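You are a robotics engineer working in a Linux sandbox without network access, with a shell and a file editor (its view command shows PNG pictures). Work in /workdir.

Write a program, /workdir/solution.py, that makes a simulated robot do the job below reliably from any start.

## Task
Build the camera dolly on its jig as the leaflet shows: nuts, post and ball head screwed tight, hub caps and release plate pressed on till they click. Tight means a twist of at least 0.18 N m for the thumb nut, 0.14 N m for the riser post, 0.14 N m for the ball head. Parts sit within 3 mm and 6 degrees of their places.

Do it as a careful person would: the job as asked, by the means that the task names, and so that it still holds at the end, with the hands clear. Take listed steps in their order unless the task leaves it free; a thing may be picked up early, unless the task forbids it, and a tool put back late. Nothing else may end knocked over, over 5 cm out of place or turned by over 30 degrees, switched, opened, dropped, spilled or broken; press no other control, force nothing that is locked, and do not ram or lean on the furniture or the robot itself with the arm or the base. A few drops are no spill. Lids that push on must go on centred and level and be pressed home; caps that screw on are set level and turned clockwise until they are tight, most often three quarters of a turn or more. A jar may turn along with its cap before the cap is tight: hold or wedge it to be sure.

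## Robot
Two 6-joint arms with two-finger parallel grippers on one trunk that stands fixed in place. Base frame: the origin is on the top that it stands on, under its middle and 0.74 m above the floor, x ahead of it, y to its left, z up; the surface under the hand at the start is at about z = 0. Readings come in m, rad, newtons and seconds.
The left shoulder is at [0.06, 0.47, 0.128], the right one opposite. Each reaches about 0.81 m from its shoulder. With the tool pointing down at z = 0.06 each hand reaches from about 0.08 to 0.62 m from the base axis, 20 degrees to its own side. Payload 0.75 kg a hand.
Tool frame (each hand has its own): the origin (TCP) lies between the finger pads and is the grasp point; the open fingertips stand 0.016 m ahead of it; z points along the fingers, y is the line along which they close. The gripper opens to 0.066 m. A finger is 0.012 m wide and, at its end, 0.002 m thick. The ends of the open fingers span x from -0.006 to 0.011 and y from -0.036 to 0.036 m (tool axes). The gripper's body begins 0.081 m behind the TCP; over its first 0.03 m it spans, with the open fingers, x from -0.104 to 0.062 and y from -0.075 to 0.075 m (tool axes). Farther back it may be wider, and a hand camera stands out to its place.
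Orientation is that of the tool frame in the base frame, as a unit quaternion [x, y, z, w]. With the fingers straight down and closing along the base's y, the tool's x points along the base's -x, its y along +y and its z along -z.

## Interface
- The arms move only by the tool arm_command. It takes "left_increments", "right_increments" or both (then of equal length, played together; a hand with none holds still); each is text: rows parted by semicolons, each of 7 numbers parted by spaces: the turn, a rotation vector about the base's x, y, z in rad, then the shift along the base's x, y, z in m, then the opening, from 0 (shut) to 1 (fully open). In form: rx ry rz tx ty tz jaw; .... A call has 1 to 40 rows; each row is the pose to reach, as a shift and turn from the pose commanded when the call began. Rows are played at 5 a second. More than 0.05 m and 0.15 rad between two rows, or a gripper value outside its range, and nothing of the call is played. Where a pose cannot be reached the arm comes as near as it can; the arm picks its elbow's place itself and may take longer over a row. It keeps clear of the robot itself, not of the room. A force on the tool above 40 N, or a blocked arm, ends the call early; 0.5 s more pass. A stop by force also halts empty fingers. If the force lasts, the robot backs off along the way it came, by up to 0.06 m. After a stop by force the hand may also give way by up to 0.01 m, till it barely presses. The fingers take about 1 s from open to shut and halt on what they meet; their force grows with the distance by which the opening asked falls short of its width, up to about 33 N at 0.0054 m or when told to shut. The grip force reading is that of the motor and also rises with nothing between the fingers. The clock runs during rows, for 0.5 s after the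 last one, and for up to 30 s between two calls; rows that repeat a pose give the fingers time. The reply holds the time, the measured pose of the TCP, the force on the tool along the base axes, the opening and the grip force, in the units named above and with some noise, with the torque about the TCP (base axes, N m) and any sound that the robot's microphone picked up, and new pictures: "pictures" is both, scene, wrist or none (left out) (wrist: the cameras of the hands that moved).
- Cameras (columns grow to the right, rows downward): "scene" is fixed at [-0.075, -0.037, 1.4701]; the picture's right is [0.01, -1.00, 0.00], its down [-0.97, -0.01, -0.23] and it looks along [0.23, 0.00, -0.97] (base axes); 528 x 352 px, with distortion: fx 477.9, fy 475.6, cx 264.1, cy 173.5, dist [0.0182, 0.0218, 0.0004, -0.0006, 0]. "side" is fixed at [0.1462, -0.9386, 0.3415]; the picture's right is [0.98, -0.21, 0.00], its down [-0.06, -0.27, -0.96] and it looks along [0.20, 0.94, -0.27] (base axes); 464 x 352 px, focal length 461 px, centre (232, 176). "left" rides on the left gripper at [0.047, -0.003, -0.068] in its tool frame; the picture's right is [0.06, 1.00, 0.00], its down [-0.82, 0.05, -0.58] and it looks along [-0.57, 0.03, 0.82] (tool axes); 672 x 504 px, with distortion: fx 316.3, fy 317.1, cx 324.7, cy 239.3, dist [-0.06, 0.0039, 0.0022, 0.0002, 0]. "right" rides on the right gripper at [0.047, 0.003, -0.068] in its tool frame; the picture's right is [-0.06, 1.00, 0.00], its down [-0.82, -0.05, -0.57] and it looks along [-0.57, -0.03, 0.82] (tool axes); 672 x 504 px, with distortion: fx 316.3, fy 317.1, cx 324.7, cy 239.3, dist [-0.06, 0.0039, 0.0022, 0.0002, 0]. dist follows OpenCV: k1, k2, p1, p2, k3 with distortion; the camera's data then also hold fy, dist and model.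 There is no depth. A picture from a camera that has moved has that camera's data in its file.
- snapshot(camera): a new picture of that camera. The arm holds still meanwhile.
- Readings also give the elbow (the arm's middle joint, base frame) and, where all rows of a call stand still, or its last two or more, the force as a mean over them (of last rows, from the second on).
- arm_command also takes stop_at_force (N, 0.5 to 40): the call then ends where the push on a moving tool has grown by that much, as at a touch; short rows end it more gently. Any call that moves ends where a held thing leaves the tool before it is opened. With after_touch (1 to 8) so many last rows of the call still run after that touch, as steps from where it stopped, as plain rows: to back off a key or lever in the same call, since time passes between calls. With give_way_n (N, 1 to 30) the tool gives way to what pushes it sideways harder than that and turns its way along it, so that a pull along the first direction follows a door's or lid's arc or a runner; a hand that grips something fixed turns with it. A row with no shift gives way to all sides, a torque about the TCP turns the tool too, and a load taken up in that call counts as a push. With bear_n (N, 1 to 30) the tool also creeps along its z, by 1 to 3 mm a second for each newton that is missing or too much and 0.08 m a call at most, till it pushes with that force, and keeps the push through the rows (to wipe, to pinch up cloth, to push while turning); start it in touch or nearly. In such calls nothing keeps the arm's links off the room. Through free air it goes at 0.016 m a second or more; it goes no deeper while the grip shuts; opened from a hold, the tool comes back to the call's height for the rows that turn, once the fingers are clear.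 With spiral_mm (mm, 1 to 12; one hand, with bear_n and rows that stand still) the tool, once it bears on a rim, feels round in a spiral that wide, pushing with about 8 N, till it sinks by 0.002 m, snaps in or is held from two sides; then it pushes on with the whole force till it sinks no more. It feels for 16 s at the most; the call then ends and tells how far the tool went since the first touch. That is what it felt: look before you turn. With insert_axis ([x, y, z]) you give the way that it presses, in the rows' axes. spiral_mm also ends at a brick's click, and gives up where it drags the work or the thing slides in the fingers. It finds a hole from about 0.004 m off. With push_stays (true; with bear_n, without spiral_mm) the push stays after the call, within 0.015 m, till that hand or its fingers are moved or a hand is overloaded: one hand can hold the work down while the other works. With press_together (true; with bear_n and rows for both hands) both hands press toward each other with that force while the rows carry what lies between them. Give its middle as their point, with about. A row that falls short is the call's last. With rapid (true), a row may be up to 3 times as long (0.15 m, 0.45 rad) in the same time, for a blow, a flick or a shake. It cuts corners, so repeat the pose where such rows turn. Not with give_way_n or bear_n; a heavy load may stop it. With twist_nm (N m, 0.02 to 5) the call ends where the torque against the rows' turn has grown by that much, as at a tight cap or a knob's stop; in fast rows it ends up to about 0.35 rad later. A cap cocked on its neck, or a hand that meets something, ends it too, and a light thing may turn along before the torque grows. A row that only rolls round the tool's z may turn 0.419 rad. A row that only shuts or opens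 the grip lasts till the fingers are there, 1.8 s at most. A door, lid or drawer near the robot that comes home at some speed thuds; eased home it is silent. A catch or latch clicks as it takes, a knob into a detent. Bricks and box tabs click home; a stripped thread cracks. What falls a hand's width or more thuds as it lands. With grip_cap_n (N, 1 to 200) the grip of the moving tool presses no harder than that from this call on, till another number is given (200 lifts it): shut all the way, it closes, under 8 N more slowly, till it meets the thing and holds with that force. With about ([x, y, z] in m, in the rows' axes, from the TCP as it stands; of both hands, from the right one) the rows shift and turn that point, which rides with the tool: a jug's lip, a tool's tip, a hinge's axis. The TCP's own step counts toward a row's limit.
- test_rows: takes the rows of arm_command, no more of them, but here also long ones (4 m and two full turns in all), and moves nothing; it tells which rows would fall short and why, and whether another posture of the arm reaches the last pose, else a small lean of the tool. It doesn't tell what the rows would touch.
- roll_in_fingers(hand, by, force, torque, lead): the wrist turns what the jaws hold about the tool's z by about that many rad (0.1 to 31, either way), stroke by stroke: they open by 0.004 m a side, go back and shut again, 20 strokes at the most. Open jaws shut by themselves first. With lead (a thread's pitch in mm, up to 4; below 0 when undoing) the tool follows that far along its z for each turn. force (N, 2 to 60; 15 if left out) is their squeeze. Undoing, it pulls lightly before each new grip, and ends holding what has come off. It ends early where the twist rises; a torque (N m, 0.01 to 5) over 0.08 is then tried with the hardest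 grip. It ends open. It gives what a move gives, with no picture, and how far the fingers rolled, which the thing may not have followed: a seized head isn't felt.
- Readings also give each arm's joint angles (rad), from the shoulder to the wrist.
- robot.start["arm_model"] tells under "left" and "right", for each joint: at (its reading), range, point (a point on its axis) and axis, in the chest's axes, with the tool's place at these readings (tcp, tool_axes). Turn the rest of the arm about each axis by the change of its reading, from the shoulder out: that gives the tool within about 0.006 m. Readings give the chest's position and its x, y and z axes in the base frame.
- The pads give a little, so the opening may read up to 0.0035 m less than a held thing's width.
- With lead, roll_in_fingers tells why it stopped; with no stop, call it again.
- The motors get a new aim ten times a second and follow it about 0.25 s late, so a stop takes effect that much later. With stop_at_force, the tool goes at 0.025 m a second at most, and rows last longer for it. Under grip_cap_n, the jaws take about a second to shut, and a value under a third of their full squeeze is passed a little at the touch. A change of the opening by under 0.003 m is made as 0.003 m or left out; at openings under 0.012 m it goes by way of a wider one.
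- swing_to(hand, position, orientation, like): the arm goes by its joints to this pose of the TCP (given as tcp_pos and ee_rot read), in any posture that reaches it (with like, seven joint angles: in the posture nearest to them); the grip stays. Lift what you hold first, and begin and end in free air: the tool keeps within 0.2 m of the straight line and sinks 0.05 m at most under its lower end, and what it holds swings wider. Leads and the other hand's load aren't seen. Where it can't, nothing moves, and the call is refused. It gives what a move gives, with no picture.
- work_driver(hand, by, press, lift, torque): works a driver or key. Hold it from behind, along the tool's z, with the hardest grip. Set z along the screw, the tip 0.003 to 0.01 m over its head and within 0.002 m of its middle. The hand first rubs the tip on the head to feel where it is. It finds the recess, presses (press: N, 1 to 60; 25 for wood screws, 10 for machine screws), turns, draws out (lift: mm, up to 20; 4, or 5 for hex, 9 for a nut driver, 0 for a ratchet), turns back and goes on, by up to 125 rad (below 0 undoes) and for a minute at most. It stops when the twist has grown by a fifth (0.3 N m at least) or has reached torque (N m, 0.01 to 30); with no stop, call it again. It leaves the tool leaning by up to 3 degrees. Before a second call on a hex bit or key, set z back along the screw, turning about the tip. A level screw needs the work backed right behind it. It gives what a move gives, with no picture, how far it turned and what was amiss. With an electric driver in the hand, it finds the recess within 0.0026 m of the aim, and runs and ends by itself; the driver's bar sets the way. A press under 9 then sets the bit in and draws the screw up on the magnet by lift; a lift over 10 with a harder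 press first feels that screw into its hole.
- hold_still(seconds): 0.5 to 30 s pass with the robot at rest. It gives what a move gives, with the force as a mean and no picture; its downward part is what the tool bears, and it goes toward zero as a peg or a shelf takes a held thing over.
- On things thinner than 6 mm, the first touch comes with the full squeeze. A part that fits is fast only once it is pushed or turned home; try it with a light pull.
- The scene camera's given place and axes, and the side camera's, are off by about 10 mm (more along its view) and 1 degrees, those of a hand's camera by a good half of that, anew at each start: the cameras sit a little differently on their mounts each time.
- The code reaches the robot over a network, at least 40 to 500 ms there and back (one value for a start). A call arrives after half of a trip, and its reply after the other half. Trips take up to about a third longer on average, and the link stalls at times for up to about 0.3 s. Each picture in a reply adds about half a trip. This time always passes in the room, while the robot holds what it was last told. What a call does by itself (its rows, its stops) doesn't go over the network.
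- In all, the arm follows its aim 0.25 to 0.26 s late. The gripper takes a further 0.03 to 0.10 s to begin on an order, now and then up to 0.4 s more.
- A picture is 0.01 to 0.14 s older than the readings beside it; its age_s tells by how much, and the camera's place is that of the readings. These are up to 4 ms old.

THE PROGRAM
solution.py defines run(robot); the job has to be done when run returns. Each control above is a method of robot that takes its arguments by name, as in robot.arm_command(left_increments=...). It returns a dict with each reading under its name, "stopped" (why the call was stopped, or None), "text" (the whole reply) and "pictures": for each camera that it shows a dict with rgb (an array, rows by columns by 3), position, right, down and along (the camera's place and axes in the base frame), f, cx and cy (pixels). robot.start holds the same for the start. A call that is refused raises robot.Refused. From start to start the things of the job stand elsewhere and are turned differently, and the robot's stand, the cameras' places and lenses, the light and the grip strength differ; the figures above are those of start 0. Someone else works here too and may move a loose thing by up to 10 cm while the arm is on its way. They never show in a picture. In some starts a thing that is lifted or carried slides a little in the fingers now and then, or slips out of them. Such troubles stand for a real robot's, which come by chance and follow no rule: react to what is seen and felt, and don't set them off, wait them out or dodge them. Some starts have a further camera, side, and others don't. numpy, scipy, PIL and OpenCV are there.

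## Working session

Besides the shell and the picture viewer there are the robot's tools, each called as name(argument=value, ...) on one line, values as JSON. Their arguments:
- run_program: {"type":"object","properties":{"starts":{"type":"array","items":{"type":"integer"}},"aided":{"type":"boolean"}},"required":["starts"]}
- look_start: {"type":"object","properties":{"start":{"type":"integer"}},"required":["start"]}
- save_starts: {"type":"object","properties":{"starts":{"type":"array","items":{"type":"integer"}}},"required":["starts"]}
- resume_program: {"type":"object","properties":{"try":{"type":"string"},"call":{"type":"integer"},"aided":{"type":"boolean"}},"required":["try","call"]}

Start 0 reads:
t: 0.0
left_tcp_pos: [0.3179, 0.1568, 0.2447]
left_ee_rot: [-0.001, 1.0, 0.004, -0.004]
left_contact_force: [-0.2, -0.8, 0.7]
left_moment: [0.01, -0.02, 0.02]
left_gripper_width: 0.066
left_finger_force: 0.2
left_joint angles: [0.881, 0.173, 0.0, 1.295, 0.0, 1.688, 0.881]
left_elbow: [0.13, 0.385, 0.4131]
right_tcp_pos: [0.2816, -0.0706, 0.2715]
right_ee_rot: [-0.001, 1.0, -0.006, -0.003]
right_contact_force: [-0.2, 0.2, -0.1]
right_moment: [-0.01, 0.03, -0.01]
right_gripper_width: 0.066
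right_finger_force: 0.1
right_joint angles: [1.065, 0.407, 0.0, 0.855, 0.0, 1.894, 1.063]
right_elbow: [0.144, -0.3178, 0.38]
chest position: [-0.0001, -0.0001, 0.128]
chest axes: [[1.0, 0.0004, 0.0], [-0.0004, 1.0, 0.0], [0.0, 0.0, 1.0]]
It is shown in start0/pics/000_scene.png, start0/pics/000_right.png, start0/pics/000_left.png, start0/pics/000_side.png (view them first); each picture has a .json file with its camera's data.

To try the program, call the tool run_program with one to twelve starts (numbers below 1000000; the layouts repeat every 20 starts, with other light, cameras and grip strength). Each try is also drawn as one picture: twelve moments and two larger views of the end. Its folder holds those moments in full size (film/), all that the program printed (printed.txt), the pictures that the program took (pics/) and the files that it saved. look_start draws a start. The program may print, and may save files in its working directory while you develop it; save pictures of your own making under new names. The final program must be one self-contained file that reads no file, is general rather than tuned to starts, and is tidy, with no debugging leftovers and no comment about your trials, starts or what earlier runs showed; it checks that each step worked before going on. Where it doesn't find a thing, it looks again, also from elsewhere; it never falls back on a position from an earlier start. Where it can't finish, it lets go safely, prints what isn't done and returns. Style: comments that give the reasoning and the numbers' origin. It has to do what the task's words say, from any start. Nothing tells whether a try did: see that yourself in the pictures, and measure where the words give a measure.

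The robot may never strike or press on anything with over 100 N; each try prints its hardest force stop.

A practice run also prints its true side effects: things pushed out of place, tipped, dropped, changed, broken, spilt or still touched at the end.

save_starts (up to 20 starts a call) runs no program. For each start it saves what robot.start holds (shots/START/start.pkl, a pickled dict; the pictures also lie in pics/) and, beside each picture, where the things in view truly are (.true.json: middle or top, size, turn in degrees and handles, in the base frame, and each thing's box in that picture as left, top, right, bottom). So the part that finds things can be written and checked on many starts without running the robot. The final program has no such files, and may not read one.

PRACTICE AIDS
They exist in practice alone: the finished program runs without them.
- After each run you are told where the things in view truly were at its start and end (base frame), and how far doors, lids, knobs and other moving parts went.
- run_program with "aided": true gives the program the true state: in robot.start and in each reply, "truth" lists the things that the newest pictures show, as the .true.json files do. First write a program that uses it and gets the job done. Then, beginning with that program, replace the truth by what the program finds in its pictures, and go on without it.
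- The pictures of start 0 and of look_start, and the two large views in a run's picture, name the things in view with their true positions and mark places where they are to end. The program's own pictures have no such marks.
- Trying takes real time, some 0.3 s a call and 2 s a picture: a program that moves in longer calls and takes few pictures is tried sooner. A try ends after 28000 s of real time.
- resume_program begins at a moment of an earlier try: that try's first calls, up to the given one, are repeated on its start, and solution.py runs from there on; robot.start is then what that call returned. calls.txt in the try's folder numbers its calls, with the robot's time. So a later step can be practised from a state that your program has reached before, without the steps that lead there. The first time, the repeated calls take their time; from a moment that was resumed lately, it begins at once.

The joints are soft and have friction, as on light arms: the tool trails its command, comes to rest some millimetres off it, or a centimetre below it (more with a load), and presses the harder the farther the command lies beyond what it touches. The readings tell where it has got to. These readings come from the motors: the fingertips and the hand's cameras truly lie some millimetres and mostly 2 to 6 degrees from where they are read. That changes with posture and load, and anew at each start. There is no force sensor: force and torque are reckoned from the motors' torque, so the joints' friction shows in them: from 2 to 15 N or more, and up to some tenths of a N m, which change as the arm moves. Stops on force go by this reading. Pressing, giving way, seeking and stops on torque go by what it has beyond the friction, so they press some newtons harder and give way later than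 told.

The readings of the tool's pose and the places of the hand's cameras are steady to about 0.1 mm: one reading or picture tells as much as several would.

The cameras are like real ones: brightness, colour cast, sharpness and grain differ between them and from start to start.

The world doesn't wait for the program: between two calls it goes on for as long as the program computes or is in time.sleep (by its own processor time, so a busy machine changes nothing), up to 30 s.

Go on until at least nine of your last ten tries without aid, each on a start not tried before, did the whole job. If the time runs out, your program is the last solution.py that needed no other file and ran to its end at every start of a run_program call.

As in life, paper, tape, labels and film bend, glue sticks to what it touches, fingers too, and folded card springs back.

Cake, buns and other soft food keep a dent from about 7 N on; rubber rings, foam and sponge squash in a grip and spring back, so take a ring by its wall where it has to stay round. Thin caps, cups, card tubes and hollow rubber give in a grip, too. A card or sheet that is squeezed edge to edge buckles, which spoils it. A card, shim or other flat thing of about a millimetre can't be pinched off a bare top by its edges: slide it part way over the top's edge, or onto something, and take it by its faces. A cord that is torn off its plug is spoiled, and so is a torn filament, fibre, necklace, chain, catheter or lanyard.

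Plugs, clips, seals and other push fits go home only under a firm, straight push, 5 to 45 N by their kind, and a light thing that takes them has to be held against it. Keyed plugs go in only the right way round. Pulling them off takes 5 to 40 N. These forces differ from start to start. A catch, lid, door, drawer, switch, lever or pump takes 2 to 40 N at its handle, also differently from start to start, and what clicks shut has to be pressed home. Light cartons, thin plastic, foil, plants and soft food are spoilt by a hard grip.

```bash
cd /workdir; ls -laR . | head -60; nproc; free -g; python3 -V
```

```text
.:
total 16
drwxr-xr-x  4 agent agent 4096 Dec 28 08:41 .
drwxr-xr-x 22 root  root  4096 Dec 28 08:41 ..
drwxr-xr-x  2 agent agent 4096 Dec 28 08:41 pics
drwxr-xr-x  3 agent agent 4096 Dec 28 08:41 start0

./pics:
total 8
drwxr-xr-x 2 agent agent 4096 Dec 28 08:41 .
drwxr-xr-x 4 agent agent 4096 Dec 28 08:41 ..

./start0:
total 12
drwxr-xr-x 3 agent agent 4096 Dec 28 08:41 .
drwxr-xr-x 4 agent agent 4096 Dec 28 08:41 ..
drwxr-xr-x 2 agent agent 4096 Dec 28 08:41 pics

./start0/pics:
total 1492
drwxr-xr-x 2 agent agent   4096 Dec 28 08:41 .
drwxr-xr-x 3 agent agent   4096 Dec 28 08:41 ..
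-rw-r--r-- 1 agent agent    272 Jan  1  1970 000_left.json
-rw-r--r-- 1 agent agent 418802 Jan  1  1970 000_left.png
-rw-r--r-- 1 agent agent    276 Jan  1  1970 000_right.json
-rw-r--r-- 1 agent agent 501875 Jan  1  1970 000_right.png
-rw-r--r-- 1 agent agent    275 Jan  1  1970 000_scene.json
-rw-r--r-- 1 agent agent 296953 Jan  1  1970 000_scene.png
-rw-r--r-- 1 agent agent    199 Jan  1  1970 000_side.json
-rw-r--r-- 1 agent agent 275881 Jan  1  1970 000_side.png
2
               total        used        free      shared  buff/cache   available
Mem:               3           0           3           0           0           3
Swap:              0           0           0
Python 3.13.15
```

View /workdir/start0/pics/000_scene.png

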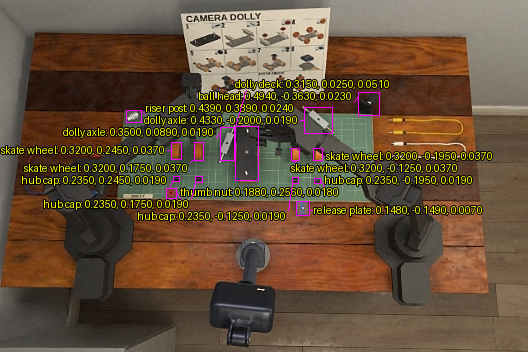

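View /workdir/start0/pics/000_right.png

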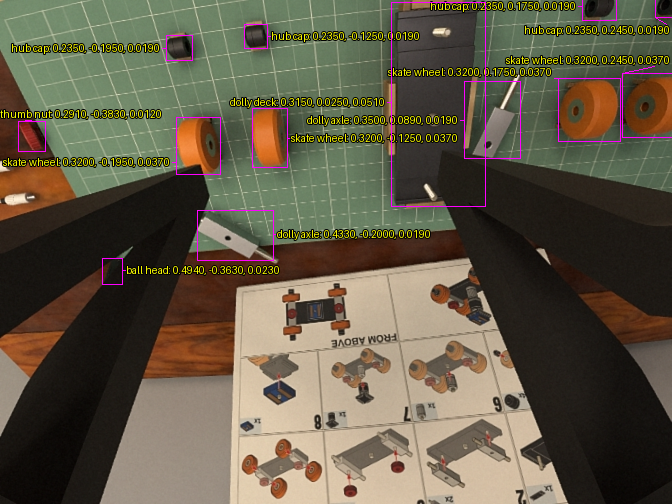

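View /workdir/start0/pics/000_left.png

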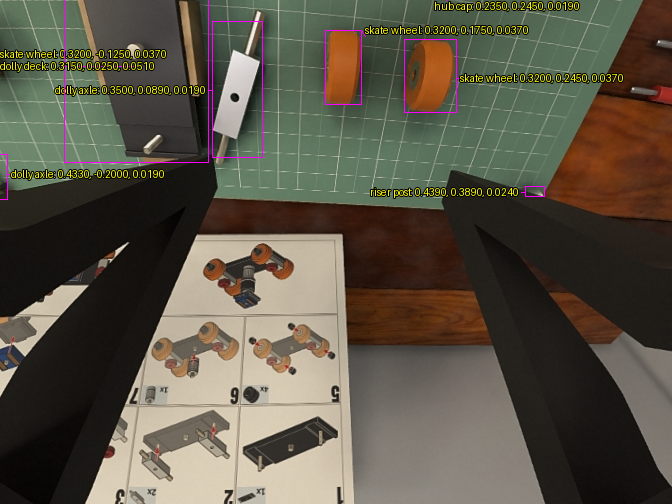

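View /workdir/start0/pics/000_side.png

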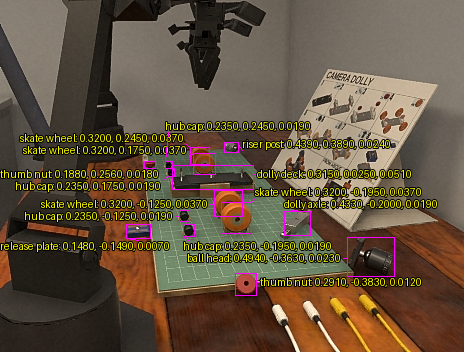

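save_starts(starts=[0,1,2,3,4,5,6,7,8,9,10,11,12,13,14,15,16,17,18,19])

```text
shots/0: start.pkl, pics/000_scene.true.json, pics/000_right.true.json, pics/000_left.true.json, pics/000_side.true.json
shots/1: start.pkl, pics/000_scene.true.json, pics/000_right.true.json, pics/000_left.true.json, pics/000_side.true.json
shots/2: start.pkl, pics/000_scene.true.json, pics/000_right.true.json, pics/000_left.true.json, pics/000_side.true.json
shots/3: start.pkl, pics/000_scene.true.json, pics/000_right.true.json, pics/000_left.true.json, pics/000_side.true.json
shots/4: start.pkl, pics/000_scene.true.json, pics/000_right.true.json, pics/000_left.true.json, pics/000_side.true.json
shots/5: start.pkl, pics/000_scene.true.json, pics/000_right.true.json, pics/000_left.true.json, pics/000_side.true.json
shots/6: start.pkl, pics/000_scene.true.json, pics/000_right.true.json, pics/000_left.true.json, pics/000_side.true.json
shots/7: start.pkl, pics/000_scene.true.json, pics/000_right.true.json, pics/000_left.true.json, pics/000_side.true.json
shots/8: start.pkl, pics/000_scene.true.json, pics/000_right.true.json, pics/000_left.true.json, pics/000_side.true.json
shots/9: start.pkl, pics/000_scene.true.json, pics/000_right.true.json, pics/000_left.true.json, pics/000_side.true.json
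shots/10: start.pkl, pics/000_scene.true.json, pics/000_right.true.json, pics/000_left.true.json, pics/000_side.true.json
shots/11: start.pkl, pics/000_scene.true.json, pics/000_right.true.json, pics/000_left.true.json, pics/000_side.true.json
shots/12: start.pkl, pics/000_scene.true.json, pics/000_right.true.json, pics/000_left.true.json, pics/000_side.true.json
shots/13: start.pkl, pics/000_scene.true.json, pics/000_right.true.json, pics/000_left.true.json, pics/000_side.true.json
shots/14: start.pkl, pics/000_scene.true.json, pics/000_right.true.json, pics/000_left.true.json, pics/000_side.true.json
shots/15: start.pkl, pics/000_scene.true.json, pics/000_right.true.json, pics/000_left.true.json, pics/000_side.true.json
shots/16: start.pkl, pics/000_scene.true.json, pics/000_right.true.json, pics/000_left.true.json, pics/000_side.true.json
shots/17: start.pkl, pics/000_scene.true.json, pics/000_right.true.json, pics/000_left.true.json, pics/000_side.true.json
shots/18: start.pkl, pics/000_scene.true.json, pics/000_right.true.json, pics/000_left.true.json, pics/000_side.true.json
shots/19: start.pkl, pics/000_scene.true.json, pics/000_right.true.json, pics/000_left.true.json, pics/000_side.true.json
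```

```bash
cd /workdir; cat start0/pics/*.json; ls -R shots | head -40; python3 -c "import cv2, scipy, numpy; print(cv2.__version__, scipy.__version__, numpy.__version__)"; pip list 2>/dev/null; which gcc g++ cc
```

```text
{"position": [0.272, 0.1535, 0.3135], "right": [-0.0602, 0.9981, 0.0103], "down": [0.8211, 0.0437, 0.569], "along": [0.5675, 0.0427, -0.8223], "f": 316.3, "cx": 324.7, "cy": 239.3, "fy": 317.1, "dist": [-0.06, 0.0039, 0.0022, 0.0002, 0], "model": "radial", "age_s": 0.018}{"position": [0.2353, -0.0684, 0.3401], "right": [0.0585, 0.9982, -0.0118], "down": [0.8202, -0.0413, 0.5707], "along": [0.5692, -0.0432, -0.8211], "f": 316.3, "cx": 324.7, "cy": 239.3, "fy": 317.1, "dist": [-0.06, 0.0039, 0.0022, 0.0002, 0], "model": "radial", "age_s": 0.04}{"position": [-0.075, -0.037, 1.4701], "right": [0.0136, -0.9999, 0.0], "down": [-0.9736, -0.0132, -0.228], "along": [0.2279, 0.0031, -0.9737], "f": 477.9, "cx": 264.1, "cy": 173.5, "fy": 475.6, "dist": [0.0182, 0.0218, 0.0004, -0.0006, 0], "model": "radial", "age_s": 0.036}{"position": [0.1462, -0.9386, 0.3415], "right": [0.9786, -0.2057, 0.0], "down": [-0.0565, -0.2689, -0.9615], "along": [0.1978, 0.9409, -0.2748], "f": 461.4, "cx": 232.0, "cy": 176.0, "age_s": 0.041}shots:
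0
1
10
11
12
13
14
15
16
17
18
19
2
3
4
5
6
7
8
9

shots/0:
pics
start.pkl

shots/0/pics:
000_left.json
000_left.png
000_left.true.json
000_right.json
000_right.png
000_right.true.json
000_scene.json
000_scene.png
000_scene.true.json
000_side.json
000_side.png
000_side.true.json

4.12.0 1.16.1 2.3.5which: no gcc in (/usr/local/sbin:/usr/local/bin:/usr/sbin:/usr/bin:/sbin:/bin)
which: no g++ in (/usr/local/sbin:/usr/local/bin:/usr/sbin:/usr/bin:/sbin:/bin)
which: no cc in (/usr/local/sbin:/usr/local/bin:/usr/sbin:/usr/bin:/sbin:/bin)
```

```bash
cd /workdir; python3 - <<'E'
import pickle, json, numpy as np
s=pickle.load(open('shots/0/start.pkl','rb'))
def show(d,ind=0):
    for k,v in d.items():
        if isinstance(v,dict):
            print(' '*ind+str(k)); show(v,ind+2)
        elif isinstance(v,np.ndarray): print(' '*ind+str(k),v.shape,v.dtype)
        else: print(' '*ind+str(k),repr(v)[:3000])
show(s)
for c in ['scene']:
    t=json.load(open(f'shots/0/pics/000_{c}.true.json'))
    print(type(t))
    for x in (t if isinstance(t,list) else t.items()): print(x)
E
python3 -c "import matplotlib; print(matplotlib.__version__)"; python3 -c "import numba"; python3 -c "import torch"; python3 -c "import sklearn";python3 -c "import mujoco"; ls $(python3 -c "import numpy,os;print(os.path.dirname(os.path.dirname(numpy.__file__)))")
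```

```text
stopped None
text 't: 0.0\nleft_tcp_pos: [0.3179, 0.1568, 0.2447]\nleft_ee_rot: [-0.001, 1.0, 0.004, -0.004]\nleft_contact_force: [-0.2, -0.8, 0.7]\nleft_moment: [0.01, -0.02, 0.02]\nleft_gripper_width: 0.066\nleft_finger_force: 0.2\nleft_joint angles: [0.881, 0.173, 0.0, 1.295, 0.0, 1.688, 0.881]\nleft_elbow: [0.13, 0.385, 0.4131]\nright_tcp_pos: [0.2816, -0.0706, 0.2715]\nright_ee_rot: [-0.001, 1.0, -0.006, -0.003]\nright_contact_force: [-0.2, 0.2, -0.1]\nright_moment: [-0.01, 0.03, -0.01]\nright_gripper_width: 0.066\nright_finger_force: 0.1\nright_joint angles: [1.065, 0.407, 0.0, 0.855, 0.0, 1.894, 1.063]\nright_elbow: [0.144, -0.3178, 0.38]\nchest position: [-0.0001, -0.0001, 0.128]\nchest axes: [[1.0, 0.0004, 0.0], [-0.0004, 1.0, 0.0], [0.0, 0.0, 1.0]]'
t 0.0
left_tcp_pos [0.3179, 0.1568, 0.2447]
left_ee_rot [-0.001, 1.0, 0.004, -0.004]
left_contact_force [-0.2, -0.8, 0.7]
left_moment [0.01, -0.02, 0.02]
left_gripper_width 0.066
left_finger_force 0.2
left_joint angles [0.881, 0.173, 0.0, 1.295, 0.0, 1.688, 0.881]
left_elbow [0.13, 0.385, 0.4131]
right_tcp_pos [0.2816, -0.0706, 0.2715]
right_ee_rot [-0.001, 1.0, -0.006, -0.003]
right_contact_force [-0.2, 0.2, -0.1]
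right_moment [-0.01, 0.03, -0.01]
right_gripper_width 0.066
right_finger_force 0.1
right_joint angles [1.065, 0.407, 0.0, 0.855, 0.0, 1.894, 1.063]
right_elbow [0.144, -0.3178, 0.38]
chest position [-0.0001, -0.0001, 0.128]
chest axes [[1.0, 0.0004, 0.0], [-0.0004, 1.0, 0.0], [0.0, 0.0, 1.0]]
pictures
  scene
    position (3,) float64
    right (3,) float64
    down (3,) float64
    along (3,) float64
    f 477.9
    cx 264.1
    cy 173.5
    fy 475.6
    dist (5,) float64
    model 'radial'
    age_s 0.036
    rgb (352, 528, 3) uint8
  right
    position (3,) float64
    right (3,) float64
    down (3,) float64
    along (3,) float64
    f 316.3
    cx 324.7
    cy 239.3
    fy 317.1
    dist (5,) float64
    model 'radial'
    age_s 0.04
    rgb (504, 672, 3) uint8
  left
    position (3,) float64
    right (3,) float64
    down (3,) float64
    along (3,) float64
    f 316.3
    cx 324.7
    cy 239.3
    fy 317.1
    dist (5,) float64
    model 'radial'
    age_s 0.018
    rgb (504, 672, 3) uint8
  side
    position (3,) float64
    right (3,) float64
    down (3,) float64
    along (3,) float64
    f 461.4
    cx 232.0
    cy 176.0
    age_s 0.041
    rgb (352, 464, 3) uint8
arm_model
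  left
    at [0.88174, 0.17226, 0.0, 1.29451, 0.0007, 1.68756, 0.88157]
    range [[-3.05433, 3.05433], [-1.81514, 1.22173], [0.0, 0.0], [0.03491, 3.10669], [-3.05433, 3.05433], [-1.8326, 2.19911], [-3.05433, 3.05433]]
    point [[0.06, 0.47, -0.048], [0.06, 0.47, 0.0], [0.06, 0.47, 0.0], [0.13, 0.385, 0.2854], [0.2565, 0.2315, 0.3062], [0.3197, 0.1547, 0.3165], [0.3188, 0.1557, 0.2118]]
    axis [[0.0, 0.0, -1.0], [0.7718, 0.6358, 0.0], [0.0, 0.0, 0.0], [0.7718, 0.6358, 0.0], [-0.6324, 0.7677, -0.1039], [0.7719, 0.6358, -0.0007], [0.0087, -0.0094, 0.9999]]
    slides [False, False, False, False, False, False, False]
    tcp [0.3181, 0.1566, 0.1168]
    tool_axes [[-1.0, -0.0007, 0.0079], [-0.0006, 1.0, 0.0094], [-0.0079, 0.0094, -0.9999]]
  right
    at [1.0643, 0.40719, 0.0, 0.85469, 0.0, 1.89316, 1.06238]
    range [[-3.05433, 3.05433], [-1.81514, 1.22173], [0.0, 0.0], [0.03491, 3.10669], [-3.05433, 3.05433], [-1.8326, 2.19911], [-3.05433, 3.05433]]
    point [[0.06, -0.47, -0.048], [0.06, -0.47, 0.0], [0.06, -0.47, 0.0], [0.1442, -0.3183, 0.2519], [0.2366, -0.1517, 0.3127], [0.2828, -0.0684, 0.3431], [0.2821, -0.0696, 0.2384]]
    axis [[0.0, 0.0, 1.0], [-0.8744, 0.4852, 0.0], [0.0, 0.0, 0.0], [-0.8744, 0.4852, 0.0], [0.4622, 0.833, 0.304], [-0.8744, 0.4852, 0.0], [-0.0066, -0.0118, -0.9999]]
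    slides [False, False, False, False, False, False, False]
    tcp [0.2816, -0.0707, 0.1434]
    tool_axes [[-1.0, -0.001, 0.0058], [-0.0011, 0.9999, -0.0118], [-0.0058, -0.0118, -0.9999]]
<class 'dict'>
('time_s', 0.0)
('things', [{'name': 'dolly axle', 'centre': [0.35, 0.089, 0.019], 'size': [0.117, 0.022, 0.016], 'yaw': 161.0, 'tilt': 0, 'foot_top_z': [0.011, 0.027], 'box': [220, 127, 234, 160]}, {'name': 'skate wheel', 'centre': [0.32, 0.175, 0.037], 'size': [0.052, 0.052, 0.022], 'yaw': 0.0, 'tilt': 90, 'foot_top_z': [0.011, 0.063], 'box': [194, 142, 203, 160]}, {'name': 'skate wheel', 'centre': [0.32, -0.125, 0.037], 'size': [0.052, 0.052, 0.022], 'yaw': 0.0, 'tilt': 90, 'foot_top_z': [0.011, 0.063], 'box': [291, 148, 299, 160]}, {'name': 'dolly axle', 'centre': [0.433, -0.2, 0.019], 'size': [0.117, 0.022, 0.016], 'yaw': -132.0, 'tilt': 0, 'foot_top_z': [0.011, 0.027], 'box': [304, 107, 332, 133]}, {'name': 'skate wheel', 'centre': [0.32, 0.245, 0.037], 'size': [0.052, 0.052, 0.022], 'yaw': 0.0, 'tilt': 90, 'foot_top_z': [0.011, 0.063], 'box': [171, 142, 181, 159]}, {'name': 'skate wheel', 'centre': [0.32, -0.195, 0.037], 'size': [0.052, 0.052, 0.022], 'yaw': 0.0, 'tilt': 90, 'foot_top_z': [0.011, 0.063], 'box': [313, 148, 322, 160]}, {'name': 'thumb nut', 'centre': [0.188, 0.256, 0.018], 'size': [0.027, 0.027, 0.014], 'yaw': 120.0, 'tilt': 0, 'foot_top_z': [0.011, 0.025], 'box': [166, 188, 176, 198]}, {'name': 'hub cap', 'centre': [0.235, 0.175, 0.019], 'size': [0.016, 0.016, 0.016], 'yaw': 19.0, 'tilt': 90, 'foot_top_z': [0.011, 0.027], 'box': [195, 176, 202, 182]}, {'name': 'hub cap', 'centre': [0.235, -0.125, 0.019], 'size': [0.016, 0.016, 0.016], 'yaw': 19.0, 'tilt': 90, 'foot_top_z': [0.011, 0.027], 'box': [292, 177, 298, 183]}, {'name': 'thumb nut', 'centre':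 [0.291, -0.383, 0.012], 'size': [0.027, 0.027, 0.014], 'yaw': 86.0, 'tilt': 48, 'foot_top_z': [-0.003, 0.028]}, {'name': 'hub cap', 'centre': [0.235, 0.245, 0.019], 'size': [0.016, 0.016, 0.016], 'yaw': 19.0, 'tilt': 90, 'foot_top_z': [0.011, 0.027], 'box': [173, 176, 179, 181]}, {'name': 'hub cap', 'centre': [0.235, -0.195, 0.019], 'size': [0.016, 0.016, 0.016], 'yaw': 19.0, 'tilt': 90, 'foot_top_z': [0.011, 0.027], 'box': [314, 178, 320, 183]}, {'name': 'riser post', 'centre': [0.439, 0.389, 0.024], 'size': [0.025, 0.025, 0.044], 'yaw': 122.0, 'tilt': 90, 'foot_top_z': [0.011, 0.036], 'box': [126, 110, 141, 122]}, {'name': 'ball head', 'centre': [0.494, -0.363, 0.023], 'size': [0.048, 0.044, 0.057], 'yaw': -126.0, 'tilt': 78, 'foot_top_z': [-0.01, 0.056], 'box': [358, 92, 379, 115]}, {'name': 'release plate', 'centre': [0.148, -0.149, 0.007], 'size': [0.04, 0.034, 0.014], 'yaw': 2.0, 'tilt': 0, 'foot_top_z': [0.0, 0.015], 'box': [296, 201, 309, 215]}, {'name': 'dolly deck', 'centre': [0.315, 0.025, 0.051], 'size': [0.064, 0.17, 0.036], 'yaw': -90.0, 'tilt': 0, 'foot_top_z': [0.033, 0.069], 'box': [235, 126, 258, 180]}])
OpenGL
PIL
__pycache__
absl
absl_py-2.2.2.dist-info
etils
etils-1.12.0.dist-info
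fsspec
fsspec-2024.12.0.dist-info
glfw
glfw-2.10.0.dist-info
importlib_resources
importlib_resources-6.4.4.dist-info
mujoco
mujoco-3.10.0.dist-info
mujoco.libs
numpy
numpy-2.3.5.dist-info
numpy.libs
pillow-12.3.0.dist-info
pillow.libs
pyopengl-3.1.10.dist-info
scipy
scipy-1.16.1.dist-info
scipy.libs
typing_extensions-4.15.0.dist-info
typing_extensions.py
zipp
zipp-3.21.0.dist-infoTraceback (most recent call last):
  File "<string>", line 1, in <module>
    import matplotlib; print(matplotlib.__version__)
    ^^^^^^^^^^^^^^^^^
ModuleNotFoundError: No module named 'matplotlib'
Traceback (most recent call last):
  File "<string>", line 1, in <module>
    import numba
ModuleNotFoundError: No module named 'numba'
Traceback (most recent call last):
  File "<string>", line 1, in <module>
    import torch
ModuleNotFoundError: No module named 'torch'
Traceback (most recent call last):
  File "<string>", line 1, in <module>
    import sklearn
ModuleNotFoundError: No module named 'sklearn'
```

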